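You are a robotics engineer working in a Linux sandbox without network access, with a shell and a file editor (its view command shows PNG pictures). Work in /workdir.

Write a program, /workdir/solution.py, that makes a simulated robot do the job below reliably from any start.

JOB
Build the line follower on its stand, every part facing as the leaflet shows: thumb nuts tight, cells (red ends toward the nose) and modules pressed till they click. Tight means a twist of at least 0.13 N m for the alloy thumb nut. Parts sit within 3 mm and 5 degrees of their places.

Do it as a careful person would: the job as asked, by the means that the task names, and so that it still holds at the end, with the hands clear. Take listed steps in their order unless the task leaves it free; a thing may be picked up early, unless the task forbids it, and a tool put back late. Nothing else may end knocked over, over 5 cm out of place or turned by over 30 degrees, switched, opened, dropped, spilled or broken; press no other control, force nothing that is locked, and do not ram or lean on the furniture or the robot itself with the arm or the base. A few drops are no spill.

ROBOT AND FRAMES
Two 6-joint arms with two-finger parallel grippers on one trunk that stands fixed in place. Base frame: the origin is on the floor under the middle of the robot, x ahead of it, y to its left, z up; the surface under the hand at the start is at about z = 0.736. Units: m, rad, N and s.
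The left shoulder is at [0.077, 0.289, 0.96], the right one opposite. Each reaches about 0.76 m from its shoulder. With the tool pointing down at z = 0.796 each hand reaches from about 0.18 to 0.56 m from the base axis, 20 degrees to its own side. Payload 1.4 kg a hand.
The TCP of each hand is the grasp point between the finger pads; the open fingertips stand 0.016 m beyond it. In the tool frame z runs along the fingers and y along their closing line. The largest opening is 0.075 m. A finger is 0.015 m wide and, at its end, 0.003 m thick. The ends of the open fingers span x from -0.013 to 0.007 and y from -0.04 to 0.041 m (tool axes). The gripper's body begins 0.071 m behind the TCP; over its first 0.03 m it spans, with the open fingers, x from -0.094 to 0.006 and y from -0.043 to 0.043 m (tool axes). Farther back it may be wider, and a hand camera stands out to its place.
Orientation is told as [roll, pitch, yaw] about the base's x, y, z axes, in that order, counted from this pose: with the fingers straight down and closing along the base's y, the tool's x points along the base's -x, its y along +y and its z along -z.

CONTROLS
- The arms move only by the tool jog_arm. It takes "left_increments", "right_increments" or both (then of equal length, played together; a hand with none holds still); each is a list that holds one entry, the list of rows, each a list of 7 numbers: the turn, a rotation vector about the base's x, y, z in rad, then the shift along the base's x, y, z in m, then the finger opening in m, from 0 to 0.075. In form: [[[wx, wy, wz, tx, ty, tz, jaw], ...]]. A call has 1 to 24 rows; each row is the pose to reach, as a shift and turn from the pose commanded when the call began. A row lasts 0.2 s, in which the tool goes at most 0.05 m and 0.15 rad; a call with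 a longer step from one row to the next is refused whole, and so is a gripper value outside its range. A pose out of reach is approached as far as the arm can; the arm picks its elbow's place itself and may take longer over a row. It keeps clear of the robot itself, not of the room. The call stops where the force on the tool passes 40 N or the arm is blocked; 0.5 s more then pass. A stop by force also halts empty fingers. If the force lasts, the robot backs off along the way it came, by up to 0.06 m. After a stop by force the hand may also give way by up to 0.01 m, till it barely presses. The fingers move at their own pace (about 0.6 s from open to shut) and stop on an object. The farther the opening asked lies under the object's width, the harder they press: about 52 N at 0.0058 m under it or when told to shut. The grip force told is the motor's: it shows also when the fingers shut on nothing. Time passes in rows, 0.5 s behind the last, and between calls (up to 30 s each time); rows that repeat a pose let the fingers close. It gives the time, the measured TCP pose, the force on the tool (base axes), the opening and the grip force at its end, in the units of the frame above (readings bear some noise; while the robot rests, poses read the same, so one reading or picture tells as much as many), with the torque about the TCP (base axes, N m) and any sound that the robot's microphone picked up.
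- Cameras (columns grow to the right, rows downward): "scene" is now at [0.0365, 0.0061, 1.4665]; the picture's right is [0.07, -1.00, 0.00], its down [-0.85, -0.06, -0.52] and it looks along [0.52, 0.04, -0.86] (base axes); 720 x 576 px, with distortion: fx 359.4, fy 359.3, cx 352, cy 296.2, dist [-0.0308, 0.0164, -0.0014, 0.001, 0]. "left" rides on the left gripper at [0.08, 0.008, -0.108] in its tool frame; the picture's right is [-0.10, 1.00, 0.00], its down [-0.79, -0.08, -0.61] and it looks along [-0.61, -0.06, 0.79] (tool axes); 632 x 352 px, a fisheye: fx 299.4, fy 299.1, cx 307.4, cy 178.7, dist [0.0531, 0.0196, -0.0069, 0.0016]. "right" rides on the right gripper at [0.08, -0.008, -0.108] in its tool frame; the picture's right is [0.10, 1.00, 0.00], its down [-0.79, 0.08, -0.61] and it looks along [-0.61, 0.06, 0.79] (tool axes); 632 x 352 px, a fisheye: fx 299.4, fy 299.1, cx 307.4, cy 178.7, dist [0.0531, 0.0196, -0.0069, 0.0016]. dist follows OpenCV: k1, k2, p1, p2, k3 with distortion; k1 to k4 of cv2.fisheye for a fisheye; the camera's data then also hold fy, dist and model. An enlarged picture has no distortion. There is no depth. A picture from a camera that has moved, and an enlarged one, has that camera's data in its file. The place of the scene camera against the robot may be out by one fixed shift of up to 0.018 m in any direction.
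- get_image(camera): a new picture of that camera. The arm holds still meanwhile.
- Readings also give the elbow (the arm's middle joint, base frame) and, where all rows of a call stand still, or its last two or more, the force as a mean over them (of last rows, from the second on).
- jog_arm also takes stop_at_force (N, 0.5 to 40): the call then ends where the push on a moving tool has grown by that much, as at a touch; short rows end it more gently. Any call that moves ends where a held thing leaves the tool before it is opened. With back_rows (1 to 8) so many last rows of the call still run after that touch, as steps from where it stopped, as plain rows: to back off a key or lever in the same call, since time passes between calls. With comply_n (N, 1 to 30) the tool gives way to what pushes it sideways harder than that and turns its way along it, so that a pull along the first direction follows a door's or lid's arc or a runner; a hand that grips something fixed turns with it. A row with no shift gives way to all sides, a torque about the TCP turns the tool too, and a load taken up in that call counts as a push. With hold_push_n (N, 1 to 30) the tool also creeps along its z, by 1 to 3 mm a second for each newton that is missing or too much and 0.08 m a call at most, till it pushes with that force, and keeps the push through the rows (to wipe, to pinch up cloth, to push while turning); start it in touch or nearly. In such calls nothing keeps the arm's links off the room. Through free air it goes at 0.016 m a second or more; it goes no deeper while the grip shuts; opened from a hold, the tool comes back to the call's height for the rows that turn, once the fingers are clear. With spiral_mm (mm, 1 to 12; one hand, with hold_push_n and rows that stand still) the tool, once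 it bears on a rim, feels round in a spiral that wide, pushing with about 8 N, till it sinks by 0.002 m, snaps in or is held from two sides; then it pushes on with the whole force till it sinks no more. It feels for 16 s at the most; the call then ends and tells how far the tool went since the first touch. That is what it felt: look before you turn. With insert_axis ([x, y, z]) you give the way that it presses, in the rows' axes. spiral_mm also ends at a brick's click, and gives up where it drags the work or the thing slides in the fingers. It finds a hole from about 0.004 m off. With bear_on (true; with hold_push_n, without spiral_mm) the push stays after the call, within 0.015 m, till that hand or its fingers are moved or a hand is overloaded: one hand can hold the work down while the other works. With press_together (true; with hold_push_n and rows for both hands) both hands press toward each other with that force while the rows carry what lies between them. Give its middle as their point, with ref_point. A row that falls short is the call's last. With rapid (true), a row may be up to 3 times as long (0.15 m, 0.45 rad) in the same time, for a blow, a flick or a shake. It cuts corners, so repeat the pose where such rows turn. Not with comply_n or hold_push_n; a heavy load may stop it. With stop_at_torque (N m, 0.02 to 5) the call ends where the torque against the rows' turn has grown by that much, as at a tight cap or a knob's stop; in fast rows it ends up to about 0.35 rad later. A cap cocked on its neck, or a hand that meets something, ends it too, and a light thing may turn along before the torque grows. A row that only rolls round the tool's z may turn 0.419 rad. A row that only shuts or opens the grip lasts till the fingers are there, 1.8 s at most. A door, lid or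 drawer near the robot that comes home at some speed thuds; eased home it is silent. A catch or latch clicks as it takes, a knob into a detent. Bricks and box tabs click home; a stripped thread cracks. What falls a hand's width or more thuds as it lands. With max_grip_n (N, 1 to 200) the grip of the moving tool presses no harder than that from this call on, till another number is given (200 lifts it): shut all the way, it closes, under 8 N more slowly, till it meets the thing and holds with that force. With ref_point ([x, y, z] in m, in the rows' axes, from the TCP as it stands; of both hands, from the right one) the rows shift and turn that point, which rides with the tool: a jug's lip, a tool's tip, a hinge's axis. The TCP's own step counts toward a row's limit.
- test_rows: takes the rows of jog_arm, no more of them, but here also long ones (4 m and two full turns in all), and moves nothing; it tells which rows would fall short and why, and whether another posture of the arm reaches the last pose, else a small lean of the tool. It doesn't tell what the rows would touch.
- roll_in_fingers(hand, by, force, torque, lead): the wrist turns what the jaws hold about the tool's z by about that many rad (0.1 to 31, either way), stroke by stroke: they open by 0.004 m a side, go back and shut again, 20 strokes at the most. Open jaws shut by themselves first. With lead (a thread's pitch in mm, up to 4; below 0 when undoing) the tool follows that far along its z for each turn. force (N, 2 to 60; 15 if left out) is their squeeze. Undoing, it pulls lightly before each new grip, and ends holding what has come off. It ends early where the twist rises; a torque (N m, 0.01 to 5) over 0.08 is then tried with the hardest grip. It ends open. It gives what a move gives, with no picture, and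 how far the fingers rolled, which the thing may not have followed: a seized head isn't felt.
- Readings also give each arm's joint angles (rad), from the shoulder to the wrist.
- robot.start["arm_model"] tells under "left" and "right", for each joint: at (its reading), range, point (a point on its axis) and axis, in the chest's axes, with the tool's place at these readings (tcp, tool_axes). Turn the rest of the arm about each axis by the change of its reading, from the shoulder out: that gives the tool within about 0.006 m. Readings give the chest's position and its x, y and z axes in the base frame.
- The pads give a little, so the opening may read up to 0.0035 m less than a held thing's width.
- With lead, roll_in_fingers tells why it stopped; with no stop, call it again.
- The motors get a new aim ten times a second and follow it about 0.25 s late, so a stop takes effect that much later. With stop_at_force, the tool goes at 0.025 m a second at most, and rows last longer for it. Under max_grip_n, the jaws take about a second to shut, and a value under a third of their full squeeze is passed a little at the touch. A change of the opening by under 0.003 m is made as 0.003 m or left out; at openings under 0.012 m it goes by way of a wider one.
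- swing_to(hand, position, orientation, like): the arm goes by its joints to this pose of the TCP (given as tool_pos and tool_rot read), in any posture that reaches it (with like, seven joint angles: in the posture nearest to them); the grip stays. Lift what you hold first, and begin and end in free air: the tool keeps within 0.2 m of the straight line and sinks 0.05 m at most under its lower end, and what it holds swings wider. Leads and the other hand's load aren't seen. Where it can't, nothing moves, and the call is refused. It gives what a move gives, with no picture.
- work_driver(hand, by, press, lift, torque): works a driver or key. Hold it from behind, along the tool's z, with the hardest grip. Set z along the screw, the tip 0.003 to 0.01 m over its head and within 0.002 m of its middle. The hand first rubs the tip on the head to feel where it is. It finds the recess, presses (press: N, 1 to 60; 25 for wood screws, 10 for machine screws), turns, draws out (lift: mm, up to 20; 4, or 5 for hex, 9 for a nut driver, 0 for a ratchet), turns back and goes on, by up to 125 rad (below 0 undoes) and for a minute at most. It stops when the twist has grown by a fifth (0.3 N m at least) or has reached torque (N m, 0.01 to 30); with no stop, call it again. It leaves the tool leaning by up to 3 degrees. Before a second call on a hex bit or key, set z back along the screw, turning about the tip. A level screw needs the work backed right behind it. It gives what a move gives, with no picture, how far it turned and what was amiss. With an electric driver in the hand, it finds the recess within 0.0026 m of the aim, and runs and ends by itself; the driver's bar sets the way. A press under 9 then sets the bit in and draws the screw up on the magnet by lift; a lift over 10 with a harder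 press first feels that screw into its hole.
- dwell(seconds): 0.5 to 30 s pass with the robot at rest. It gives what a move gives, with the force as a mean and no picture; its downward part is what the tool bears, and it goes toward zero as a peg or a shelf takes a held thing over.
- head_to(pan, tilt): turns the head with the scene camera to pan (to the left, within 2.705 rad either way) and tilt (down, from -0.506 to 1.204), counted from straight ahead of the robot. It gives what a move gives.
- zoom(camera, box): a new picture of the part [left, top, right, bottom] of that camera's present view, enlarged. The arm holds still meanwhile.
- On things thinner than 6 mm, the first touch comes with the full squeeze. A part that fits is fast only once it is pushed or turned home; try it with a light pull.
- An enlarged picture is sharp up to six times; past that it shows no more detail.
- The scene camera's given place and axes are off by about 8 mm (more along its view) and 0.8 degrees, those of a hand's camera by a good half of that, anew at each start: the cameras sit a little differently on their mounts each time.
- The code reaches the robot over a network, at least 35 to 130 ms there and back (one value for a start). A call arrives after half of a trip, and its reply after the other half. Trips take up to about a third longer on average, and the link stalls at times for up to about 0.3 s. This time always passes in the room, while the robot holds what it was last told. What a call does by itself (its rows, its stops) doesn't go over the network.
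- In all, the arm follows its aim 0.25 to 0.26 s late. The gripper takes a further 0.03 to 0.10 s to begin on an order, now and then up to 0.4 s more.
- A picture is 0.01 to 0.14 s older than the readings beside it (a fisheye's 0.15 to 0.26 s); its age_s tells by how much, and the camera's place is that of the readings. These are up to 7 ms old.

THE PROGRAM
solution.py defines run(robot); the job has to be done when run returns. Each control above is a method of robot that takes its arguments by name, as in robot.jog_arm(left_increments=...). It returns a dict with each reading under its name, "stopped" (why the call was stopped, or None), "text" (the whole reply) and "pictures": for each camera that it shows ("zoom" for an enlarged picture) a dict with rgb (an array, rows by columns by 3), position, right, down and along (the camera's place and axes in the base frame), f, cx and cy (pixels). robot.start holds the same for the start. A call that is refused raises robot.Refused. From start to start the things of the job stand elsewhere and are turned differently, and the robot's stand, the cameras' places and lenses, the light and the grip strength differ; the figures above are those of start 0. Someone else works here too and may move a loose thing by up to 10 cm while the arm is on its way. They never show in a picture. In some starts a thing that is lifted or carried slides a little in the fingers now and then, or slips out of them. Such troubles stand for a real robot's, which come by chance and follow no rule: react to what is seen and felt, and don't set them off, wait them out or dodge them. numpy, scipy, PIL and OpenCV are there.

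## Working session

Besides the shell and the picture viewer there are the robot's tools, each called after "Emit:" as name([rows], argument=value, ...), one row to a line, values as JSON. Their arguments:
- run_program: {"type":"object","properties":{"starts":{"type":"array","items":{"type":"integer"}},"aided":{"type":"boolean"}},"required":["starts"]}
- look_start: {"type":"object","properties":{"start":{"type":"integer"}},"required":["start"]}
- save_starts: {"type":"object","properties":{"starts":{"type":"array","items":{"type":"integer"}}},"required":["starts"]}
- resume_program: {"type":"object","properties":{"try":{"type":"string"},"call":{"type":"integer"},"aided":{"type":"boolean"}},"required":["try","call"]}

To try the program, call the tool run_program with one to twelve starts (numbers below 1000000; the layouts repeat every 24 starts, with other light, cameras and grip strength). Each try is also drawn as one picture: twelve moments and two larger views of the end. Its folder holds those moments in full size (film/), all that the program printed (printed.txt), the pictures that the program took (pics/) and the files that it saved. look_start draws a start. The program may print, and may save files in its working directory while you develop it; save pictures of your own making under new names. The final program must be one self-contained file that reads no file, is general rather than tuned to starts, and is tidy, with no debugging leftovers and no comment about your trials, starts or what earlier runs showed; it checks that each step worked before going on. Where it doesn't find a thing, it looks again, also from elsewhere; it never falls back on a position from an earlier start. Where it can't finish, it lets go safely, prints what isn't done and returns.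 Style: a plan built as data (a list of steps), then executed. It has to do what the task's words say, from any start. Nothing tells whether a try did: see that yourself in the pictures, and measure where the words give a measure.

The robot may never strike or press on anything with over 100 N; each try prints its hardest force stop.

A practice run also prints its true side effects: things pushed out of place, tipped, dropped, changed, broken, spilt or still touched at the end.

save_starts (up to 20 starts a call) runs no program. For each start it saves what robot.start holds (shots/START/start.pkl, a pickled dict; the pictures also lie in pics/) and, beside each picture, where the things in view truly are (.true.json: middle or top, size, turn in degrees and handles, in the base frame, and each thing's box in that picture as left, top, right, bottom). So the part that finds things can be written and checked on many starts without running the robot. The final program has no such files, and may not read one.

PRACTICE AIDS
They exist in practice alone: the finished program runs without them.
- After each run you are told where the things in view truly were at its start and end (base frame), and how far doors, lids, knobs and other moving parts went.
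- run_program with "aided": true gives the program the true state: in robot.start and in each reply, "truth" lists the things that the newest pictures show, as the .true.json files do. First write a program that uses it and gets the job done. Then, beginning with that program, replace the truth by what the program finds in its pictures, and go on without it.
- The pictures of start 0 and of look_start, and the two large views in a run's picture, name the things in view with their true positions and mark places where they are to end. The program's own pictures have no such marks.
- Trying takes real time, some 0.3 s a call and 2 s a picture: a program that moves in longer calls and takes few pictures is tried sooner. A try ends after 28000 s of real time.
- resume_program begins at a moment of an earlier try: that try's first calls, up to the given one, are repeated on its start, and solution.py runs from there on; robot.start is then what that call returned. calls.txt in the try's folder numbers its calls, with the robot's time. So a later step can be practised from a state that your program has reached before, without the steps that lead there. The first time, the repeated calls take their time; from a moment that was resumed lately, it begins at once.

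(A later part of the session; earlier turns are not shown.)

```bash
cd /workdir/dev; cat src/n_plan.py src/k_handle.py
```

```text
# ----------------------------------------------------------------------------
# The plan, in the order of the leaflet, and its execution
# ----------------------------------------------------------------------------


@dataclass(frozen=True)
class Step:
    """A part, its seat (mm and degrees) on the chassis or on an earlier step's part, the gates on its way,
    how it is made fast, and the earlier steps whose parts it clamps."""
    name: str
    kind: str
    base: "Step | None"
    seat: tuple
    gates: tuple
    fastening: str = "none"
    clamps: tuple = ()


NEAR_BED, FAR_BED = ((Gate(26, (2, 1.5), (2, 2, 2), (0, 3 * side), beyond=0),
                      Gate(7.5, (0.8, 0.5), (1, 3, 1), (0, -0.4 * side), beyond=0, wall=(0, -side))) for side in SIDES)
BAR_POSTS = (Gate(17.2, (0.6, 0.6), (1.5, 1.5, 1.5), beyond=1), Gate(6, (0.6, 1), (1.5, 1.5, 1.5), beyond=1))
STUD = (Gate(6.5, (0.55, 0.55), (2, 2, 3)),)
CELL_HOLDER = (Gate(15, (0.6, 1.5), (4, 1.5, 1.5), (-0.7, 0)),
               Gate(9.4, (0.4, 0.9), (4, 1, 1), (0.2, 0), 0.8, benefit=0.7))
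TWO_STUDS = (Gate(14, (0.7, 0.7), (1.5, 0.8, 0.45)),)
SOCKET = (Gate(4, (0.45, 0.7), (1.2, 1.2, 1.2), through=0.7, benefit=0.25),)

DECK = Step("upper deck", "deck", None, (12, 0, 54, 0), TWO_STUDS)
DRIVE = (
    Step("near drive unit", "drive unit", None, (114, -8.4, 36.5, 0), NEAR_BED),
    Step("far drive unit", "drive unit", None, (114, 8.4, 36.5, 180), FAR_BED),
    Step("clamp bar", "clamp bar", None, (114, 0, 48.8, 0), BAR_POSTS),
)
PLAN = [
    *DRIVE,
    Step("nut on the clamp bar", "thumb nut", None, (114, 0, 54.8, 0), STUD, "screw", DRIVE),
    Step("far cell", "cell", None, (12.25, 17.5, 35, 0), CELL_HOLDER, "click"),
    Step("near cell", "cell", None, (12.25, -17.5, 35, 0), CELL_HOLDER, "click"),
    DECK,
    Step("front nut on the deck", "thumb nut", None, (-48, 0, 57, 0), STUD, "screw", (DECK,)),
    Step("rear nut on the deck", "thumb nut", None, (72, 0, 57, 0), STUD, "screw", (DECK,)),
    Step("buzzer", "buzzer", DECK, (-31, 0, 5.5, 0), SOCKET, "click"),
    Step("driver", "driver", DECK, (-2, 0, 5.5, 0), SOCKET, "click"),
    Step("controller", "controller", DECK, (29, 0, 5.5, 0), SOCKET, "click"),
    Step("range sensor", "range sensor", None, (-78.1, 0, 26.5, 0), SOCKET, "click"),
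    Step("far line sensor", "line sensor", None, (-114.1, 29, 26.5, 0), SOCKET, "click"),
    Step("near line sensor", "line sensor", None, (-114.1, -29, 26.5, 0), SOCKET, "click"),
]
TRIES = 12


def fitted_in(shop, step):
    return next((part for part in shop.parts if part.fitted == step.name), None)


def seat_of(shop, step):
    seat = frame(rot_z(step.seat[3] * DEG), np.array(step.seat[:3]) * MM)
    if step.base is None:
        return seat
    base = fitted_in(shop, step.base)
    return (base.pose if base else seat_of(shop, step.base)) @ seat


def bring_forward(shop):
    """Parts that the growing robot would put out of reach are first laid in front of it."""
    for part in [part for part in shop.parts if not part.on_rest and part.middle[1] > 0]:
        last = max(k for k, step in enumerate(PLAN) if step.kind == part.kind)
        now, later = (Journey(shop, part, seat_of(shop, PLAN[last])) for _ in range(2))
        later.terrain = Terrain([(SOLIDS[step.kind], seat_of(shop, step)) for step in PLAN[:last]], now.terrain)
        if abs(part.middle[0]) < 0.22 and not later.any_start().cost < now.any_start().cost + 1:
            hand = pick_up(shop, now)
            pose, _, opening = now.next_stop(hand, aside=True)
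            put_down(shop, hand, pose, opening)


def fetch(shop, step, seat):
    """Take up a part for a seat, with stops for a new grip if need be.

    A nut is always stood upright first, as only then is it known how deep it sits in the fingers.
    Gives the hand, the part's pose in the seat and how far the fingers may open there.
    """
    journey = min((Journey(shop, part, seat) for part in shop.parts if part.kind == step.kind and not part.fitted),
                  key=lambda journey: (not journey.part.in_the_way, journey.best_start().cost), default=None)
    if journey is None:
        raise Trouble(f"no {step.kind} is to be found")
    for _ in range(6):
        hand = pick_up(shop, journey)
        pose, arrived, opening = journey.next_stop(hand, step.kind == "thumb nut" and journey.part.pose[2, 2] < 0.9)
        if arrived:
            return hand, pose, opening
        put_down(shop, hand, pose, opening)
    raise Trouble(f"the {step.kind} cannot be turned the right way up")


def sits(shop, hand, part, pose):
    """Whether a part is seen in its seat, from where the hand is or else from two other places."""
    cameras = []
    for turn in range(3):
        hand = shop.go_and_see(part.middle, 0.5, cameras) if turn else hand
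        cameras.append(hand.camera[:3, 3])
        if locate(shop, hand, part, [pose, part.pose, *overturned(part.kind, pose)], pose):
            level = nearest_likeness(part.kind, pose, part.pose)
            miss = twist_of(part.pose @ inverse(level), part.middle)
            if norm(miss[3:]) < 2.8 * MM and norm(miss[:3]) < 4.8 * DEG:
                part.pose = motion(miss * [0, 0, 1, 1, 1, 0], part.middle) @ level
                return True
    return False


def screw_down(shop, step, nut, seat):
    """Tighten a nut, and see anew how the clamped parts sit, as they may have shifted within their play."""
    hand = Spanner(shop, nut, seat).tighten()
    if not sits(shop, hand, nut, nearest_likeness(nut.kind, seat, nut.pose)):
        raise Trouble("the thumb nut is not all the way down")
    shop.go_and_see(np.mean([fitted_in(shop, clamped).middle for clamped in step.clamps], axis=0), 0)
    for clamped in step.clamps:
        part = fitted_in(shop, clamped)
        if not sits(shop, shop.working, part, nearest_likeness(part.kind, seat_of(shop, clamped), part.pose)):
            print(f"The {clamped.name} is clamped, but is not seen to sit right.")


def carry_out(shop, step):
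    """Bring a part to its seat, make it fast and see that it sits."""
    seat, part = seat_of(shop, step), fitted_in(shop, step)
    if part is None:
        hand, pose, opening = fetch(shop, step, seat)
        checkpoint('held', shop)  #D
        hand.held.thread = THREAD * (step.fastening == "screw")
        pose = shift(z=hand.held.thread) @ pose
        insert(shop, hand, pose, step.gates)
        if step.fastening == "click":
            press_home(shop, hand, pose, step.gates)
        else:
            bed_down(shop, hand, pose, step.gates)
        part = let_go(shop, hand, opening)
        part.on_chassis = True
        withdraw(hand)
        if step.fastening == "click" and not hand.clicks:
            hand = press_from_above(shop, part, pose)
        if not sits(shop, hand, part, pose):
            if step.fastening != "click":
                raise Trouble(f"the {step.kind} does not sit right")
            print(f"The {step.name} has clicked, but is not seen to sit right.")
            part.pose = pose
        part.fitted = step.name
    if step.fastening == "screw":
        screw_down(shop, step, part, seat)


def recover(shop):
    """After a trouble, get both hands empty and clear."""
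    for hand in shop.hands:
        if hand.held and hand.empty:
            lose(shop, hand.give_up())
        elif hand.held:
            pose, _, opening = Journey(shop, hand.held, hand.load).next_stop(hand, aside=True)
            put_down(shop, hand, pose, opening)
        elif hand.gap > hand.jaw + 0.002:
            hand.grip(min(hand.gap + 0.008, OPEN))
        way = shop.way_up(hand, hand.q, shop.terrain())[1:]
        if way and hand is shop.working:
            hand.follow(way)


def attempt(shop, action):
    """Try an action again and again, with things put in order after each trouble; gives the last trouble if all fail.

    A hand that was held up has learnt a false friction, which is forgotten, and it shuns that pose from then on.
    """
    trouble, frictions = None, {hand: hand.friction.values for hand in shop.hands}
    for _ in range(TRIES):
        try:
            if trouble:
                recover(shop)
                search(shop)
            return action(shop)
        except (Trouble, shop.robot.Refused, ValueError, IndexError, cv2.error) as error:
            say('TROUBLE', error if isinstance(error, Trouble) else traceback.format_exc()[-700:], show=True)  #D
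            trouble, hand = error.with_traceback(None), shop.working
            if hand:
                hand.friction.values, hand.mishaps = frictions[hand], (*hand.mishaps, hand.pose)
    return trouble


def learn_mounts(shop):
    for hand in shop.hands:
        hand.learn_mount()


def find_parts(shop):
    search(shop, [(hand, np.array([-x * hand.side, y, 0])) for hand in shop.hands[::-1]
                  for x, y in ((0.12, -0.08), (0.38, -0.12), (0.25, 0.07))])


def stand_clear(shop):
    recover(shop)
    for hand in sorted(shop.hands, key=lambda hand: hand is not shop.working):
        shop.travel(hand, shop.folded(hand))


def run(robot):
    try:
        shop, steps = Workshop(robot), list(PLAN)
    except (Trouble, robot.Refused) as trouble:
        print(f"Nothing is done, because {trouble}.")
        return
    trouble = attempt(shop, learn_mounts) or attempt(shop, find_parts)
    checkpoint('ready', shop)  #D
    if not trouble:
        attempt(shop, bring_forward)
    while steps and not trouble:
        say('=== STEP', len(PLAN) - len(steps), steps[0].name)  #D
        trouble = attempt(shop, partial(carry_out, step=steps[0]))
        checkpoint(f'after{len(PLAN) - len(steps)}', shop)  #D
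        steps = steps if trouble else steps[1:]
    if steps:
        print(f"Stopped because {trouble}. Not done: {', '.join(step.name for step in steps)}.")
    if attempt(shop, stand_clear):
        print("Not done: the hands could not be drawn back.")
# ----------------------------------------------------------------------------
# Picking up and putting down
# ----------------------------------------------------------------------------

HOVER = 0.03
PROD = 0.004
RAKING = 0.04
TIP = np.array([0, 0, 0.014])


def backed(tool, distance):
    """A pose of the tool, drawn back in the plane of its fingers and as steeply as may be."""
    closing = tool[:3, 1]
    return shift(*(distance * unit(UP - closing * closing[2]))) @ tool


def nearest_likeness(kind, pose, reference):
    """Of the poses in which a part looks the same, the one that is turned least from another."""
    likenesses = pose @ SYMMETRIES[kind]
    return likenesses[np.argmax(np.sum(likenesses[:, :3, :3] * reference[:3, :3], axis=(1, 2)))]


def see_held(shop, hand, view):
    """Find how a part sits in the fingers, where it may have slid or turned; false if it ought to show and does not."""
    tool, solid = view.pose @ inverse(hand.mount), hand.held.solid
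    others = shop.landmarks() + shop.clutter() + [(gripper(hand.gap), tool)]
    axes, pivot = np.kron(np.eye(2), tool[:3, :3]), apply(tool, np.array([0, 0, 0.012]))

    def fitted(expected, start, spread, reaches):
        prior = axes @ stiffness(np.array([1, 3 * spread, 1]) * DEG,
                                 np.array([1.5 * spread, 0.5, 0.4 * spread]) * MM) @ axes.T
        fit = fit_edges([view], [(solid, expected)], others, pivot, 4 * prior, reaches, start @ inverse(expected), 4)
        return fit, fit.motion @ expected

    fit, pose = fitted(tool @ hand.first_hold, tool @ hand.hold, 1, (16, 8, 4, 3))
    if fit.match < min(0.6, hand.match - 0.1):
        guesses = []
        for angle in np.array([0, -10, 10, -22, 22, -36, 36]) * DEG:
            turned = turn_about(rot(tool[:3, 1] * angle), pivot) @ tool @ hand.hold
            for score, turn in search_shift(view, [(solid, turned)], others, 0.1 * view.f):
                guesses.append((score * (1 - 0.4 * abs(angle)), shift(*(apply(turn, pivot) - pivot)) @ turned))
        starts = [guess for _, guess in sorted(guesses, key=lambda guess: -guess[0])[:3]]
        ray = unit(pivot - view.pose[:3, 3])
        starts = [shift(*(depth * MM * ray)) @ start for start in starts for depth in (0, 7, -7)]
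        slid = max([(fit, pose)] + [fitted(start, start, 5, (14, 7, 4, 3)) for start in starts],
                   key=lambda item: item[0].worth)
        say('  slide search', fit.match, fit.worth, slid[0].match, slid[0].worth, fmt(axes.T @ twist_of(slid[1] @ inverse(pose), pivot)))  #D
        if slid[0].match > max(0.3, fit.match + 0.1):
            fit, pose = slid
            hand.first_hold = inverse(tool) @ pose
    say('  held', fit.match, fmt(axes.T @ twist_of(pose @ inverse(tool @ hand.hold), pivot)))  #D
    if fit.match > 0.3:
        hand.hold, hand.match = inverse(tool) @ pose, fit.match
    snap('held', view, shop.landmarks() + hand.bodies(tool), shop.clutter())  #D
    return not 0 < fit.match <= 0.3


def view_of_held(shop, hand, width=0.0):
    return shop.look(hand, apply(hand.load, hand.held.solid.middle), max(width, 0.13, hand.held.solid.span + 0.03))


def inspect(shop, hand, width=0.0):
    """Look at a held part and at what is round it, and once more closely if it does not show."""
    if not any(see_held(shop, hand, view_of_held(shop, hand, size)) for size in (width, 0)):
        raise Trouble(f"the {hand.held.kind} does not show in the fingers")


def close_on(shop, part, start):
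    """From above a part, bring the fingers round it and shut them."""
    hand, grip, width = start.hand, start.grip, start.width
    tool = part.pose @ grip
    hand.approach(tool)
    say('  at grip', fmt(difference(hand.pose, tool)))  #D
    hand.settle(tool, apply(tool, TIP), np.diag(1 / np.r_[[min(0.03, 0.5 * MM / width)] * 3, MM, MM, 0.8 * MM]))
    miss = inverse(hand.pose) @ tool
    say('  settled', fmt(difference(hand.pose, tool)), hand.force)  #D
    if norm(miss[:3, 3]) > 0.004:
        raise Trouble(f"the fingers do not get round the {part.kind}")
    hand.grip(width - 0.005 if width > 0.012 else 0, 0)
    say('  gripped', hand.gap / MM, 'of', width / MM, hand.reply[hand.hand + '_grasp_force'])  #D
    if not width - 0.0042 < hand.gap < width + 0.001 + 0.02 * abs(start.skew):
        raise Trouble(f"the fingers have missed the {part.kind}")
    in_plane = difference(inverse(hand.pose) @ tool, np.eye(4)) * [0, 1, 0, 1, 0, 1]
    hand.hold = hand.first_hold = moved(np.eye(4), in_plane) @ inverse(grip)
    hand.held, hand.width, hand.weight, hand.match = part, width, WEIGHTS.get(part.kind, 0.0), 1.0
    part.on_rest = part.on_chassis = False
    shop.parts.remove(part)


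def rake_strokes(shop, journey):
    """The ways to set the fingertips behind a part and draw it along: each one's cost, hand, first pose and way."""
    part, terrain = journey.part, shop.terrain()
    outline, fingers = apply(part.pose, outer_points(part.kind)), opened(np.vstack([FINGERTIPS, FINGER_ROOTS]), PROD)
    turns = np.array([rot_z(azimuth) @ rot_y(lean * DEG) @ rot_z(roll) @ TOOL_DOWN
                      for azimuth in np.arange(24) * np.pi / 12
                      for lean in (8, 25, 40, 50, 57) for roll in np.arange(12) * np.pi / 6])
    soles = np.c_[turns[:, :2, 2] * 0.015, apply(frame(turns), opened(FINGERTIPS, PROD))[..., 2].min(1)]
    for way, share in itertools.product(COMPASS, (0.35, 0.65)):
        drops = journey.terrain.clearance(outline + np.outer(np.linspace(0.2, 1, 9) * RAKING, way)[:, None], 2)
        if drops.min() < -2 * MM:
            continue
        later = copy.copy(journey)
        later.part = Part(part.kind, shift(*RAKING * way) @ part.pose)
        worth = min(later.any_start().cost, 30 + 10 * way[1]) + drops.max() / MM + 8 * share
        tools = frame(turns, np.r_[part.middle[:2],
                                   np.interp(share, (0, 1), (outline[:, 2].min(), outline[:, 2].max()))] - soles)
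        for _ in range(int(part.solid.span / 0.004) + 12):
            tools[terrain.clearance(apply(tools, fingers), 3) < 0, :3, 3] -= 2 * MM * way
        stroke = np.array([shift(*step) @ tools for step in (HOVER * UP, 0 * way, RAKING / 2 * way, RAKING * way)])
        clear = ((terrain.clearance(apply(tools, fingers), 3) >= 0)
                 & (journey.terrain.clearance(apply(stroke, fingers), 3).min(0) >= 0)
                 & (terrain.clearance(apply(stroke, HAND_BODY), 7).min(0) > 0.004))
        for hand in shop.hands:
            q = hand.calibration.rough_joints(stroke)
            effort = strain(q).max(0)
            possible = clear & (effort < 1) & (plinth_clearance(hand, q).min(0) > 0)
            costs = worth + 3 * effort + 3 * turns[:, 2, 2] - 2 * np.abs(turns[:, :, 1] @ way)
            costs = np.where(possible, costs, np.inf)
            if possible.any():
                yield costs.min(), hand, tools[costs.argmin()], way


def rake(shop, journey):
    """Draw a part that cannot be gripped to where it can."""
    part, expected = journey.part, journey.part.middle
    stroke = None if part.on_rest else min(rake_strokes(shop, journey), key=lambda stroke: stroke[0], default=None)
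    if stroke is None:
        check_on(shop, shop.go_and_see(part.middle, 0.4, [hand.camera[:3, 3] for hand in shop.hands]), part)
        raise Trouble(f"there is no way to grip the {part.kind}")
    _, hand, tool, way = stroke
    say('rake', part.kind, stroke[0], hand.hand, way, 'along', tool[:3, 2], 'closing', tool[:3, 1], (apply(tool, np.array([0, 0, .015])) - part.middle) / MM)  #D
    hand.jaw = PROD
    shop.travel(hand, hand.joints(shift(z=HOVER) @ tool))
    check_on(shop, hand, part)
    if norm(part.middle - expected) < 0.005:
        tool = shift(*(part.middle - expected)) @ tool
        hand.approach(tool)
        hand.settle(tool, apply(tool, TIP), np.diag(1 / np.repeat([0.05, 1.5 * MM], 3)))
        say('  behind', fmt(difference(hand.pose, tool)), hand.force)  #D
        hand.follow(hand.line(shift(*(RAKING + 0.004) * way) @ tool, 0.004))
        say('  raked', fmt(difference(hand.pose, tool)), hand.force)  #D
        part.pose = lying(part.kind, part.pose[:3, :3], part.middle + RAKING * way, journey.terrain)
        hand.follow(hand.line(shift(*(HOVER * UP - 0.008 * way)) @ hand.pose, 0.008))


def pick_up(shop, journey):
    """Take the part of a journey from where it lies; gives the hand that holds it."""
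    part = journey.part
    for _ in range(4):
        start, expected = journey.start(), part.pose
        if not np.isfinite(start.cost):
            rake(shop, journey)
            continue
        hand, skew = start.hand, inverse(expected) @ turn_about(rot_z(start.skew), part.middle) @ expected
        grip, hand.jaw = skew @ start.grip, start.opening
        shop.travel(hand, hand.joints(backed(expected @ grip, HOVER)))
        check_on(shop, hand, part)
        part.pose = nearest_likeness(part.kind, part.pose, expected)
        change = difference(part.pose @ grip, expected @ grip)
        say('  found off by', fmt(change))  #D
        if norm(change[3:]) < 0.005 and norm(change[:3]) < 9 * DEG:
            part.pose = part.pose @ skew
            close_on(shop, part, start)
            hand.follow(hand.line(backed(hand.pose, HOVER), 0.011))
            inspect(shop, hand)
            return hand
    raise Trouble(f"the {part.kind} is never where it was seen")


def let_go(shop, hand, opening):
    """Open the fingers, so that the part belongs to the bench again."""
    part = hand.give_up()
    shop.parts.append(part)
    hand.grip(opening)
    return part


def withdraw(hand):
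    hand.follow(hand.line(backed(hand.pose, 0.024), 0.009))


def put_down(shop, hand, pose, opening):
    kind, terrain = hand.held.kind, shop.terrain()
    shop.travel(hand, hand.joints(shift(z=0.02) @ pose @ inverse(hand.hold)))
    if not see_held(shop, hand, view_of_held(shop, hand, 0.3)):
        see_held(shop, hand, view_of_held(shop, hand))
    tool = pose @ inverse(hand.hold)
    fingers = apply(tool, opened(FINGERTIPS, [hand.width, opening]).reshape(-1, 3))
    tool = shift(z=max(0.0, -terrain.clearance(fingers))) @ tool
    hand.approach(tool)
    say('  put down', fmt(difference(hand.load, pose)), hand.force)  #D
    part = let_go(shop, hand, opening)
    part.pose = lying(kind, settled(kind, pose[:3, :3]), part.middle, terrain)
    withdraw(hand)
```

```bash
cd /workdir/dev; ./L 066_start8 200 | awk '/=== STEP 11/,/=== STEP 12/' | head -150
```

```text
[659 1252s] === STEP 11 controller
[659 1252s] start controller 5.74 right width 18.0 34.0 skew -16.0 along [-0.35 0.41 -0.84] tip [0. -6.13 10.28] 145
[660 1261s] travel left 14 to [-274.51 -267.14 341.95] miss [-0.04 -0.15 0.32 0.26 -2.01 -0.04] None
[662 1266s] travel right 17 to [471.92 90.71 28.8] miss [-0.65 -0.02 -0.08 2.55 -1.26 -5.5] None
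[663 1266s] look 0.71 168 [-0.11 -0.04 0.1 -0.44 -2.78 -0.61]
[664 1266s] study [463.42 105.03 -6.] [('cont', 177, 222, 512, 0.56), ('cont', 177, 222, 512, 0.56), ('cont', 177, 221, 511, 0.56), ('cont', 177, 264, 520, 0.23)]
[664 1266s] found off by [-0.21 -0.16 0.17 -0.5 3.56 0.17]
[665 1269s] at grip [1.1 -0.08 -0.28 2.46 5.55 5.14]
[666 1270s] nudge [16.45 0. 0. 29.52 47.56 -7.33] [15.72 0.05 -6.64 38.52 49.5 -10.23] 
[667 1272s] nudge [-9.06 7.94 0. -11.13 -33.81 5.63] [-8.94 18.99 -27.13 7.28 -41.12 9.5] BLOCKED
[668 1273s] nudge [2.98 0. 0. 0. 19.69 8.59] [2.19 8.51 -61.97 33.86 17.93 7.] 
[669 1274s] nudge [-4.16 22.49 0. 12.28 -17.49 -10.22] [-1.92 27.8 -16.09 14.99 -15.97 -12.53] 
[669 1274s] settled [-1.04 -0.25 0.14 -0.38 3.54 1.94] [-3.51 -10.41 1.91]
[669 1274s] TROUBLE the fingers do not get round the controller
[670 1276s] start controller 5.7 right width 18.0 34.0 skew -16.0 along [-0.22 0.48 -0.85] tip [0. -0.53 10.28] 145
[671 1281s] travel right 6 to [464.28 96.07 27.56] miss [-0.69 0.28 -0.38 0.1 -3.85 -6.63] None
[672 1281s] look 0.56 125 [-0.04 0.03 -0.01 -0.04 -0.41 0.1]
[673 1281s] study [462.91 108.53 -5.89] [('cont', 176, 599, 602, 0.72), ('cont', 176, 599, 602, 0.72), ('cont', 176, 599, 601, 0.73), ('cont', 177, 581, 643, 0.46)]
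[673 1281s] found off by [-0.29 -0.12 13.78 1.69 -0.93 -0.13]
[673 1281s] start controller 7.38 right width 18.0 34.0 skew -32.0 along [-0.33 0.41 -0.85] tip [0. -6.13 10.28] 145
[674 1284s] travel right 1 to [462.4 88.86 28.35] miss [-0.78 -0.06 -0.17 -1.8 -3.98 -6.02] None
[675 1284s] look 0.49 101 [-0.03 -0.01 -0.05 -0.1 0.32 0.13]
[676 1284s] study [462.61 107. -6.07] [('cont', 176, 686, 613, 0.74), ('cont', 176, 686, 613, 0.74), ('cont', 176, 683, 618, 0.74), ('cont', 177, 665, 659, 0.47)]
[676 1284s] found off by [-0.4 -0.15 -0.12 0.78 -1.39 0.28]
[677 1287s] at grip [0.19 -0.44 0.31 -0.52 1.47 3.18]
[678 1288s] nudge [0. 5.48 0. 0. 4.87 5.27] [0. -0.11 -0.06 -0.85 3.98 7.92] 
[679 1290s] nudge [0. 5.85 0. 0. 0. -3.04] [0. 0.08 0.12 -0.36 -1.2 -2.1] 
[680 1291s] nudge [0. 5.73 0. 0. 2.68 2.2] [0. -0.04 0.22 -0.47 2.01 1.55] 
[681 1292s] nudge [0. 5.75 0. 0. 0. 0.] [0. 0.36 -0.15 -0.17 0. 0.76] 
[681 1292s] settled [0.2 -0.44 -0.23 -0.02 1.61 3.07] [-0.62 -1.97 3.08]
[682 1298s] gripped 7.0 of 18.0 18.4
[682 1298s] TROUBLE the fingers have missed the controller
[684 1300s] start controller 37.24 right width 18.0 34.0 skew 0.0 along [-0.05 0.44 -0.9] tip [0. -6.22 10.23] 145
[685 1306s] travel right 5 to [466.79 90.68 27.78] miss [-0.78 0. -0.09 1.98 -1.9 -7.59] None
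[686 1306s] look 0.58 120 [-0.05 -0.1 0.16 0.85 -2.53 -1.51]
[687 1306s] study [463.45 105.54 -5.9] [('cont', 177, 198, 472, 0.7), ('cont', 177, 198, 472, 0.7)]
[687 1306s] found off by [0.7 0.23 4.84 5.91 14.15 -0.08]
[687 1306s] start controller 6.27 right width 18.0 34.0 skew 0.0 along [-0.11 0.56 -0.82] tip [0. -6.09 10.31] 145
[688 1310s] travel right 7 to [469.42 105.58 29.68] miss [-0.32 -0.05 0.35 -1.68 0.49 -4.46] None
[689 1310s] look 0.62 119 [-0.05 0.06 -0.01 -0.87 -0.29 0.67]
[690 1310s] study [468.22 119.65 -5.81] [('cont', 176, 200, 453, 0.69), ('cont', 176, 200, 453, 0.69), ('cont', 177, 197, 456, 0.68), ('cont', 177, 156, 482, 0.48)]
[690 1310s] found off by [-0.09 -0.05 -0.54 1.22 -5.52 -0.17]
[690 1310s] start controller 6.47 right width 18.0 34.0 skew -16.0 along [-0.1 0.52 -0.85] tip [0. -6.13 10.28] 145
[691 1314s] travel right 7 to [469.42 97.48 29.66] miss [-0.49 0.09 -0.31 1.19 -2.45 -4.72] None
[692 1314s] look 0.33 26 [0. 0. 0. 0. 0. 0.]
[693 1314s] study [469.59 114.15 -6.01] [('cont', 176, 336, 521, 0.55), ('cont', 176, 336, 521, 0.55), ('cont', 177, 332, 525, 0.54), ('cont', 177, 163, 587, 0.32)]
[693 1314s] found off by [-0.27 -0.03 -0.15 1.47 -1.28 0.18]
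[694 1318s] at grip [-0.31 0.13 -0.12 -0.77 -2.11 -0.82]
[695 1319s] nudge [0. 0. 0. -9.26 0. -5.01] [1.15 -1.5 0.2 1.63 0.39 -0.76] 
[696 1320s] nudge [0. 0. 0. -8.4 5.05 0.] [0. 0.3 0.06 -0.97 1.52 0.] 
[697 1322s] nudge [0. 0. 0. -8.12 3.51 0.] [0. -0.5 0.47 0.63 0. 0.] 
[698 1323s] nudge [0. 0. 0. -8.57 3.54 0.] [0. 0.08 -0.09 0. 0. 0.] 
[698 1323s] settled [-0.35 0.02 -0.07 -1.13 -2.18 -0.21] [0.41 0.15 0.7]
[699 1324s] gripped 17.4 of 18.0 56.7
[701 1325s] look 0.37 24 [0. 0. 0. 0. 0. 0.]
[701 1325s] held 0.61 [0.48 1.16 0.9 -1.33 -0.15 -0.05]
[701 1325s] stop 29.81 False [170. -190. -5.56] tilt 177.27 along [-0.28 0.47 -0.84] 34.0
[702 1330s] travel right 17 to [181.51 -208. 19.23] miss [-0.72 -0.49 -0.65 2.69 -2.68 -4.48] None
[703 1330s] look 0.85 343 [-0.03 0.02 -0.02 0.03 0.04 -0.27]
[703 1330s] held 0.56 [-0.42 -0.26 -0.7 0.14 0.08 -0.]
[704 1333s] put down [-0.24 -0.42 -0.52 2.06 -0.85 0.7] [2.25 -2.11 8.1]
[706 1335s] start controller 24.53 right width 38.0 54.0 skew 0.0 along [0.45 0.21 -0.87] tip [5.48 0. 4.17] 145
[707 1339s] travel right 14 to [162.26 -196.34 35.45] miss [-0.17 -0.75 0.17 3.19 -1.07 -5.05] None
[708 1339s] look 0.81 308 [0.03 0.03 -0.07 -0.53 0.97 -0.03]
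[709 1339s] study [172.1 -190.88 -5.92] [('cont', 89, 119, 475, 0.2), ('cont', 177, 57, 825, 0.44), ('cont', 89, 119, 475, 0.2), ('cont', 89, 112, 472, 0.23)]
[710 1339s] study [172.1 -190.88 -5.92] [('cont', 177, 72, 826, 0.45), ('cont', 177, 72, 826, 0.45)]
[711 1339s] study [170.43 -188.38 -5.] [('rang', 43, 193, 524, 0.21), ('rang', 43, 193, 524, 0.21), ('rang', 43, 215, 493, 0.15), ('rang', 43, 144, 528, 0.29)]
[712 1339s] study [17.18 -153.89 -5.] []
[712 1339s] TROUBLE the controller is no longer where it was
[714 1346s] travel right 5 to [104.6 -237.14 168.26] miss [0.03 0.59 -0.4 -2.9 1.3 2.33] None
[715 1346s] look 0.77 870 [-0.05 -0.01 -0.07 0.28 -0.1 -0.34]
[716 1346s] study [172.1 -190.88 -5.92] [('cont', 177, 828, 931, 0.59), ('cont', 177, 828, 931, 0.59)]
[716 1346s] start controller 24.67 right width 38.0 54.0 skew 0.0 along [-0.42 -0.29 -0.86] tip [-5.48 0. 4.17] 145
[717 1356s] travel right 18 to [178.99 -182.5 38.51] miss [-0.72 -0.01 0.05 -3.02 -3.4 -1.97] None
[718 1356s] look 0.91 318 [0.05 0.01 -0.08 -0.01 1.1 -0.16]
[719 1356s] study [171.6 -188.19 -5.87] [('cont', 177, 795, 832, 0.41), ('cont', 177, 795, 832, 0.41), ('cont', 177, 798, 829, 0.41), ('cont', 177, 770, 828, 0.34)]
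[720 1356s] study [171.6 -188.19 -5.87] [('cont', 177, 818, 831, 0.42), ('cont', 177, 818, 831, 0.42)]
[721 1356s] study [171.31 -188.42 -5.] [('cont', 177, 777, 831, 0.42), ('cont', 177, 777, 831, 0.42), ('cont', 177, 766, 828, 0.35), ('cont', 145, 440, 888, 0.15)]
[722 1356s] study [339.06 -230.92 -5.] []
[723 1356s] study [257.22 -176.74 -5.] []
[723 1356s] TROUBLE the controller is no longer where it was
[724 1361s] TRUTH chass [-0.1 0. 37.5] y-0 t0
[724 1361s] done 11 109 s 65 calls
[724 1361s] === STEP 12 range sensor
```

```bash
cd /workdir/dev; cat src/g_sight.py
```

```text
# ----------------------------------------------------------------------------
# Noticing things on the bench and telling what they are
# ----------------------------------------------------------------------------

MAIN_COLOURS = {"drive unit": "yellow", "clamp bar": "red", "deck": "white", "cell": "green", "buzzer": "orange",
                "driver": "red", "controller": "blue", "range sensor": "teal", "line sensor": "purple"}
COMPASS = rot_z(np.arange(16) * np.pi / 8)[:, 0]
LONG = 0.06
SURE = 0.7


def within_reach(points):
    """Whether places belong to that part of the bench where things may lie."""
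    x, y = np.abs(points[..., 0]), points[..., 1]
    return (x < 0.59) & (y > -0.35) & (y < np.where(x > 0.225, 0.29, 0.16))


class Novelty:
    """How a picture, at a coarser scale, differs from the known bodies in it."""

    def __init__(self, view, bodies, scale, window):
        self.view, self.scale, self.maps = view, scale, {}
        small = cv2.resize(view.smooth(0.3 * scale), None, fx=1 / scale, fy=1 / scale, interpolation=cv2.INTER_AREA)
        self.shape = small.shape[:2]
        self.pixels = (np.indices(self.shape)[::-1].transpose(1, 2, 0) + 0.5) * scale - 0.5
        depth, colour, owner, _ = trace(view, bodies, self.pixels.reshape(-1, 2))
        self.points = apply(view.pose, view.rays(self.pixels.reshape(-1, 2)) * depth[:, None]).reshape(small.shape)
        self.depth, self.owner = depth.reshape(self.shape), owner.reshape(self.shape)
        self.expected = tones(colour ** 2, 110).reshape(small.shape)
        self.bare, change = np.zeros(self.shape, bool), tones(small, view.level) - self.expected
        lighting = np.zeros_like(change) + np.median(change[self.owner >= 0], axis=0)
        for level in (0, TABLE):
            flat = ((np.abs(self.points[..., 2] - level) < 0.1 * MM) & (self.owner == 0)).astype(np.uint8)
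            inner = cv2.erode(flat, np.ones((3, 3))) > 0
            if inner.sum() > 60:
                self.bare |= inner
                lighting[flat > 0] = self.background(change, inner, window)[flat > 0]
        self.change = change - lighting
        self.surprise = self.oddness(self.change)

    @staticmethod
    def oddness(change):
        """Shadows make a surface darker, and hardly change its hue."""
        light = change[..., 0] / np.where(change[..., 0] > 0, 0.06, 0.16)
        return np.sqrt(light ** 2 + np.sum(change[..., 1:] ** 2, axis=-1) / (0.035 + 0.1 * np.abs(change[..., 0])) ** 2)

    def background(self, change, mask, window):
        smooth = np.zeros_like(change) + np.median(change[mask], axis=0)
        for width, tolerance in ((2 * window, 6), (window, 3), (window, 2)):
            weight = (mask / (1 + (self.oddness(change - smooth) / tolerance) ** 4)).astype(np.float32)[..., None]
            blurred = cv2.GaussianBlur(np.dstack([(change - smooth) * weight, weight]), (0, 0), width)
            smooth += blurred[..., :3] / (blurred[..., 3:] + 0.02)
        return smooth

    def spots(self, colours=()):
        """The middles of patches that stand out from the bare bench or have one of some colours; the plainest first."""
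        odd = self.bare & (self.surprise > 2.2)
        for colour in colours:
            alike = (self.evidence(0.8 * np.array(COLOURS[colour])) > 0.3) & (self.depth > 0.15)
            odd |= cv2.morphologyEx(alike.astype(np.uint8), cv2.MORPH_OPEN, np.ones((3, 3))) > 0
        odd = cv2.morphologyEx((odd & within_reach(self.points)).astype(np.uint8), cv2.MORPH_CLOSE, np.ones((3, 3)))
        count, labels = cv2.connectedComponents(odd)
        area = (self.depth * self.scale / self.view.f / MM) ** 2
        found = []
        for label in range(1, count):
            patch = labels == label
            weight = np.sum(area[patch] * np.minimum(self.surprise[patch], 6))
            floor = self.points[patch].mean(0)
            if weight > 150 and patch.sum() > 3 and norm(floor - self.view.pose[:3, 3]) < 0.45:
                found.append((weight, self.view.on_level(self.pixels[patch].mean(0), floor[2] + 0.007)[0]))
        return sorted(found, key=lambda item: -item[0])

    def glints(self):
        """The places on top of other things that look most like bare metal, the likeliest first."""
        raised = (self.points[..., 2] > 0.02) & (self.depth > 0.15) & within_reach(self.points)
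        metal = np.where(raised, self.evidence(0.6 * np.array(COLOURS["steel"])).clip(-1), -1)
        metal = cv2.GaussianBlur(metal, (0, 0), 1.7)
        peaks = raised & (metal == cv2.dilate(metal, np.ones((9, 9))))
        return self.points[peaks][np.argsort(-metal[peaks])]

    def evidence(self, colour):
        """For each place of the picture, how much better a colour explains it than the known bodies do."""
        key = tuple(np.round(colour / 10))
        if key not in self.maps:
            meant = tones((10 * np.array(key)) ** 2, 110) - self.expected
            miss = (self.change - meant) / np.array([0.4, 0.14, 0.14])
            miss[..., 1:] /= 1 + 1.2 * np.linalg.norm(meant[..., 1:], axis=-1, keepdims=True)
            plain = np.where(self.bare, np.minimum(self.surprise, 8), np.minimum(self.surprise / 3, 2.5))
            odds = (1 + plain ** 2 / 2) / (2 + np.minimum(np.sum(miss ** 2, axis=-1), 40))
            self.maps[key] = np.log(odds).astype(np.float32)
        return self.maps[key]

    def score(self, solid, pose, reach=0, stride=1):
        """The evidence for a body at the best of some shifts, that shift, its area (mm2) and the share that shows."""
        corners = self.view.project(apply(pose, solid.corners))
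        at, skip = (corners + 0.5) / self.scale, max(1, stride // 2)
        low, high = (np.clip(end, 0, self.shape[::-1]).astype(int) for end in (at.min(0), at.max(0) + 1))
        places = np.mgrid[low[1]:high[1]:skip, low[0]:high[0]:skip].reshape(2, -1)
        depth, colour, owner, _ = trace(self.view, [(solid, pose)], self.pixels[tuple(places)])
        shown = (owner == 0) & (depth < self.depth[tuple(places)] + 0.004)
        if not shown.any():
            return -np.inf, np.zeros(2), 0.0, 0.0
        steps = stride * np.mgrid[-reach:reach + 1, -reach:reach + 1].reshape(2, -1, 1)
        at = np.clip(places[:, None, shown] + steps, 0, np.array(self.shape)[:, None, None] - 1)
        shades, which = np.unique(np.round(colour[shown], -1), axis=0, return_inverse=True)
        totals = sum(self.evidence(shade)[tuple(at[..., which.ravel() == k])].sum(1) for k, shade in enumerate(shades))
        area = (depth[shown].mean() * skip * self.scale / self.view.f / MM) ** 2
        share = self.view.inside(corners).mean() * shown.sum() / np.sum(owner == 0)
        return area * totals.max(), steps[::-1, totals.argmax(), 0] * self.scale, area * shown.sum(), share


@cache
def outer_points(kind):
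    return skin(SOLIDS[kind], 0.005)


def lying(kind, R, place, terrain):
    """The pose of a part, turned so, that rests on the terrain with its middle over a place."""
    pose = frame(R, np.r_[place[:2], 0] - R @ SOLIDS[kind].middle)
    return shift(z=-terrain.clearance(apply(pose, outer_points(kind)))) @ pose


def on_sight_line(kind, R, view, pixel, terrain):
    """Likewise, with its middle seen at a pixel."""
    eye, points = view.pose[:3, 3], (outer_points(kind) - SOLIDS[kind].middle) @ R.T
    ray = (view.on_level(pixel, 0)[0] - eye) / -eye[2]
    low, high = TABLE, min(0.11, eye[2] - 0.02)
    for count in (25, 25):
        heights = np.linspace(high, low, count)
        free = terrain.clearance(points + (eye + np.outer(heights - eye[2], ray))[:, None]) > 0
        last = count - 1 - np.argmax(free[::-1])
        high, low = heights[last], heights[min(last + 1, count - 1)]
    return frame(R, eye + (high - eye[2]) * ray - R @ SOLIDS[kind].middle)


def unlike(kind, turns, R, angle):
    """Whether a turn of a part looks different, by more than an angle, from all of some others."""
    return not turns or np.einsum("nab,sab->ns", turns, R @ SYMMETRIES[kind][:, :3, :3]).max() < 1 + 2 * np.cos(angle)


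def leaning(kind, ways):
    """The turns in which a part may lie flat or leaning down some ways, each with the number of its stance."""
    leans = [np.eye(3)] + [rot(np.cross(UP, way) * angle * DEG) for angle in (13, 27, 40) for way in ways]
    return [(k, lean @ turn) for lean in leans for k, (R, _) in enumerate(stances(kind))
            for turn in headings(kind, R, 15 * DEG)]


@cache
def leaning_anyhow(kind):
    found = []
    for stance, R in leaning(kind, COMPASS):
        if unlike(kind, [turn for _, turn in found], R, 13 * DEG):
            found.append((stance, R))
    return found


def likely_turns(kind, place, terrain):
    """At a step, a small part may lean down it; a long one may lie across anything near by."""
    solid = SOLIDS[kind]
    shares = [0.2, 0.4, 0.6] if solid.span > LONG else [0.4]
    heights = terrain.height(place + np.multiply.outer(shares, COMPASS * solid.span))
    if np.ptp(heights) < 0.004:
        return leaning(kind, [])
    if solid.span > LONG:
        return leaning_anyhow(kind)
    return leaning(kind, [unit((heights.mean() - heights[0]) @ COMPASS + 1e-9)])


@dataclass
class Finding:
    kind: str
    pose: np.ndarray
    match: float
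    evidence: float
    area: float
    shown: float

    @property
    def worth(self):
        """Where colours tell, one good outline counts as much as another."""
        return max(self.evidence, 60 * self.match) * (0.3 + min(self.match, 0.8 if self.kind in MAIN_COLOURS else 1))

    @property
    def sound(self):
        """Colours and outline both speak for it, or else the outline alone does so beyond doubt."""
        needed = 0.75 if self.evidence < 0.25 * self.area else 0.45 if self.kind in MAIN_COLOURS else 0.58
        return self.shown > 0.65 and self.match > needed


def examine(novelty, others, kind, pose, terrain):
    """Fit a part on the terrain to a picture, from a guess; the larger it is, the more its size tells its height."""
    solid, view = SOLIDS[kind], novelty.view
    per_mm, bulk = view.f * MM / norm(pose[:3, 3] - view.pose[:3, 3]), max(1.0, solid.span / 0.05)
    for reaches in ((max(2.4 * per_mm * bulk, 9), 7), (6, 3)):
        flat = np.ptp(terrain.height(apply(pose, outer_points(kind)))) < MM
        level = flat and settled(kind, pose[:3, :3])[2] @ pose[2, :3] > np.cos(6 * DEG)
        tilt, rise = (0.15, 0.15) if level else (5, 0.4)
        prior = stiffness(np.array([tilt, tilt, 8]) * DEG, np.array([3, 3, rise * bulk ** 2]) * bulk * MM)
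        R, middle = pose[:3, :3], apply(pose, solid.middle)
        if unit(view.pose[:3, 3] - middle)[2] > 0.45:
            resting = on_sight_line(kind, R, view, view.project(middle), terrain)
        else:
            resting = lying(kind, R, middle, terrain)
        pose = pose if solid.span > LONG and reaches[0] < 9 else resting
        fit = fit_edges([view], [(solid, pose)], others, apply(pose, solid.middle), prior, reaches, spacing=4)
        pose = fit.motion @ pose
    evidence, _, area, shown = novelty.score(solid, pose)
    return Finding(kind, pose, fit.match, evidence, area, shown)


def confirm(novelty, others, kind, pose, terrain):
    """Fit a part where it should be, and if need be from a little to each side."""
    findings = []
    for step in [np.zeros(3), *3.5 * MM * rot_z(np.arange(6) * np.pi / 3)[:, 0]]:
        findings.append(examine(novelty, others, kind, shift(*step) @ pose, terrain))
        if findings[-1].match > SURE:
            break
    return max(findings, key=lambda found: found.match)


def strip_gap(view, pose, others):
    """How much lighter the middle of a buzzer's base looks than its corners, on its x faces and its y faces.

    The gap between its two strips shows on the y faces; a face that is not seen gives 0.
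    """
    eye = apply(inverse(pose), view.pose[:3, 3]) - [0, 0, 0.004]
    tone = tones(view.smooth(1.2), view.level)[..., 0]
    contrasts = []
    for axis in (0, 1):
        points = np.zeros((3, 3, 4, 3))
        points[..., axis] = 6.5 * np.sign(eye[axis])
        points[..., 1 - axis] = np.add.outer([-5.4, 0, 5.4], [-0.4, 0, 0.4])[..., None]
        points[..., 2] = [1.2, 1.8, 2.4, 3]
        points = apply(pose, points.reshape(-1, 3) * MM)
        pixels = view.project(points)
        depths = trace(view, others + [(SOLIDS["buzzer"], pose)], pixels)[0]
        hidden = depths < apply(inverse(view.pose), points)[:, 2] - 0.003
        if abs(unit(eye)[axis]) < 0.4 or hidden.any() or not view.inside(pixels).all():
            contrasts.append(0.0)
        else:
            samples = cv2.remap(tone, pixels[None].astype(np.float32), None, cv2.INTER_LINEAR)
            left, middle, right = samples.reshape(3, -1).mean(1)
            contrasts.append(middle - min(left, right) + 1e-6)
    return contrasts


def fluting(view, pose):
    """How much more the tone changes round the near side of a nut than along its axis."""
    x, y, _ = apply(inverse(pose), view.pose[:3, 3])
    rim = rot_z(np.arctan2(y, x) + np.linspace(-0.9, 0.9, 21))[:, None, :, 0] * 8.5
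    points = apply(pose, (rim + np.outer(np.linspace(5, 10, 7), UP)) * MM)
    tone = cv2.remap(tones(view.smooth(1.2), view.level)[..., 0], view.project(points).astype(np.float32), None,
                     cv2.INTER_LINEAR)
    return np.median(np.abs(np.diff(tone, axis=0))) / (np.median(np.abs(np.diff(tone, axis=1))) + 0.002)


def likeliest_bore(view, pixels, place):
    """Which of some pixels looks most like a nut's bore, dark in an even ring, as a point level with a place."""
    rings = view.project(place + np.multiply.outer([MM, 4.5 * MM, 7 * MM],
                                                   COMPASS).reshape(-1, 3)) - view.project(place)
    tone = cv2.remap(tones(view.smooth(1.2), view.level)[..., 0], (pixels[:, None] + rings).astype(np.float32), None,
                     cv2.INTER_LINEAR)
    bore, ring = np.split(tone, [len(COMPASS)], axis=1)
    return view.on_level(pixels[np.argmax((ring.mean(1) - bore.mean(1)) / (ring.std(1) + 0.03))], place[2])[0]


def identify(novelty, others, place, kinds, terrain):
    """What lies near a place in a close view: the findings, the best first."""
    view, guesses, findings = novelty.view, [], []
    distance = norm(place - view.pose[:3, 3])
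    seen_at = np.linalg.norm(novelty.pixels - view.project(place), axis=2) * distance / view.f

    def aligned(kind, R, pixel, reach, share):
        stride = max(1, round(share * SOLIDS[kind].span * view.f / distance / novelty.scale))
        score, step, *_ = novelty.score(SOLIDS[kind], on_sight_line(kind, R, view, pixel, terrain), reach, stride)
        return score, pixel + step

    for kind in kinds:
        near = seen_at < SOLIDS[kind].span / 2 + 0.006
        colours = {name: np.array(COLOURS[name]) for name in {piece.colour for piece in SOLIDS[kind].pieces}}
        gains = np.max([novelty.evidence(shade * colour)[near] for colour in colours.values() for shade in (1, 0.6)],
                       0).clip(0)
        if kind not in MAIN_COLOURS:
            bore = likeliest_bore(view, novelty.pixels[seen_at < max(0.022, 1.5 * seen_at.min())], place + 0.005 * UP)
            findings.append(examine(novelty, others, kind, lying(kind, np.eye(3), bore, terrain), terrain))
        elif novelty.evidence(0.8 * colours[MAIN_COLOURS[kind]])[near].clip(0).sum() < 0.1 * gains.sum():
            continue
        if gains.sum() > 10:
            middle = np.average(novelty.pixels[near], axis=0, weights=gains)
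            guesses += [(*aligned(kind, R, middle, 6, 0.06), kind, stance, R)
                        for stance, R in likely_turns(kind, view.on_level(middle, place[2])[0], terrain)]
    guesses.sort(key=lambda guess: -guess[0])
    chosen, tried = {kind: [] for kind in kinds}, set()
    for rank, (score, pixel, kind, stance, R) in enumerate(guesses):
        rival = not chosen[kind] and score > 0.7 * guesses[0][0]
        wanted = rank < 40 and len(findings) < 9 or rival or kind == guesses[0][2] and (kind, stance) not in tried
        if wanted and unlike(kind, chosen[kind], R, 18 * DEG):
            tried.add((kind, stance))
            chosen[kind].append(R)
            pose = on_sight_line(kind, R, view, aligned(kind, R, pixel, 3, 0.03)[1], terrain)
            findings.append(examine(novelty, others, kind, pose, terrain))
    return sorted(findings, key=lambda found: -found.worth)
```

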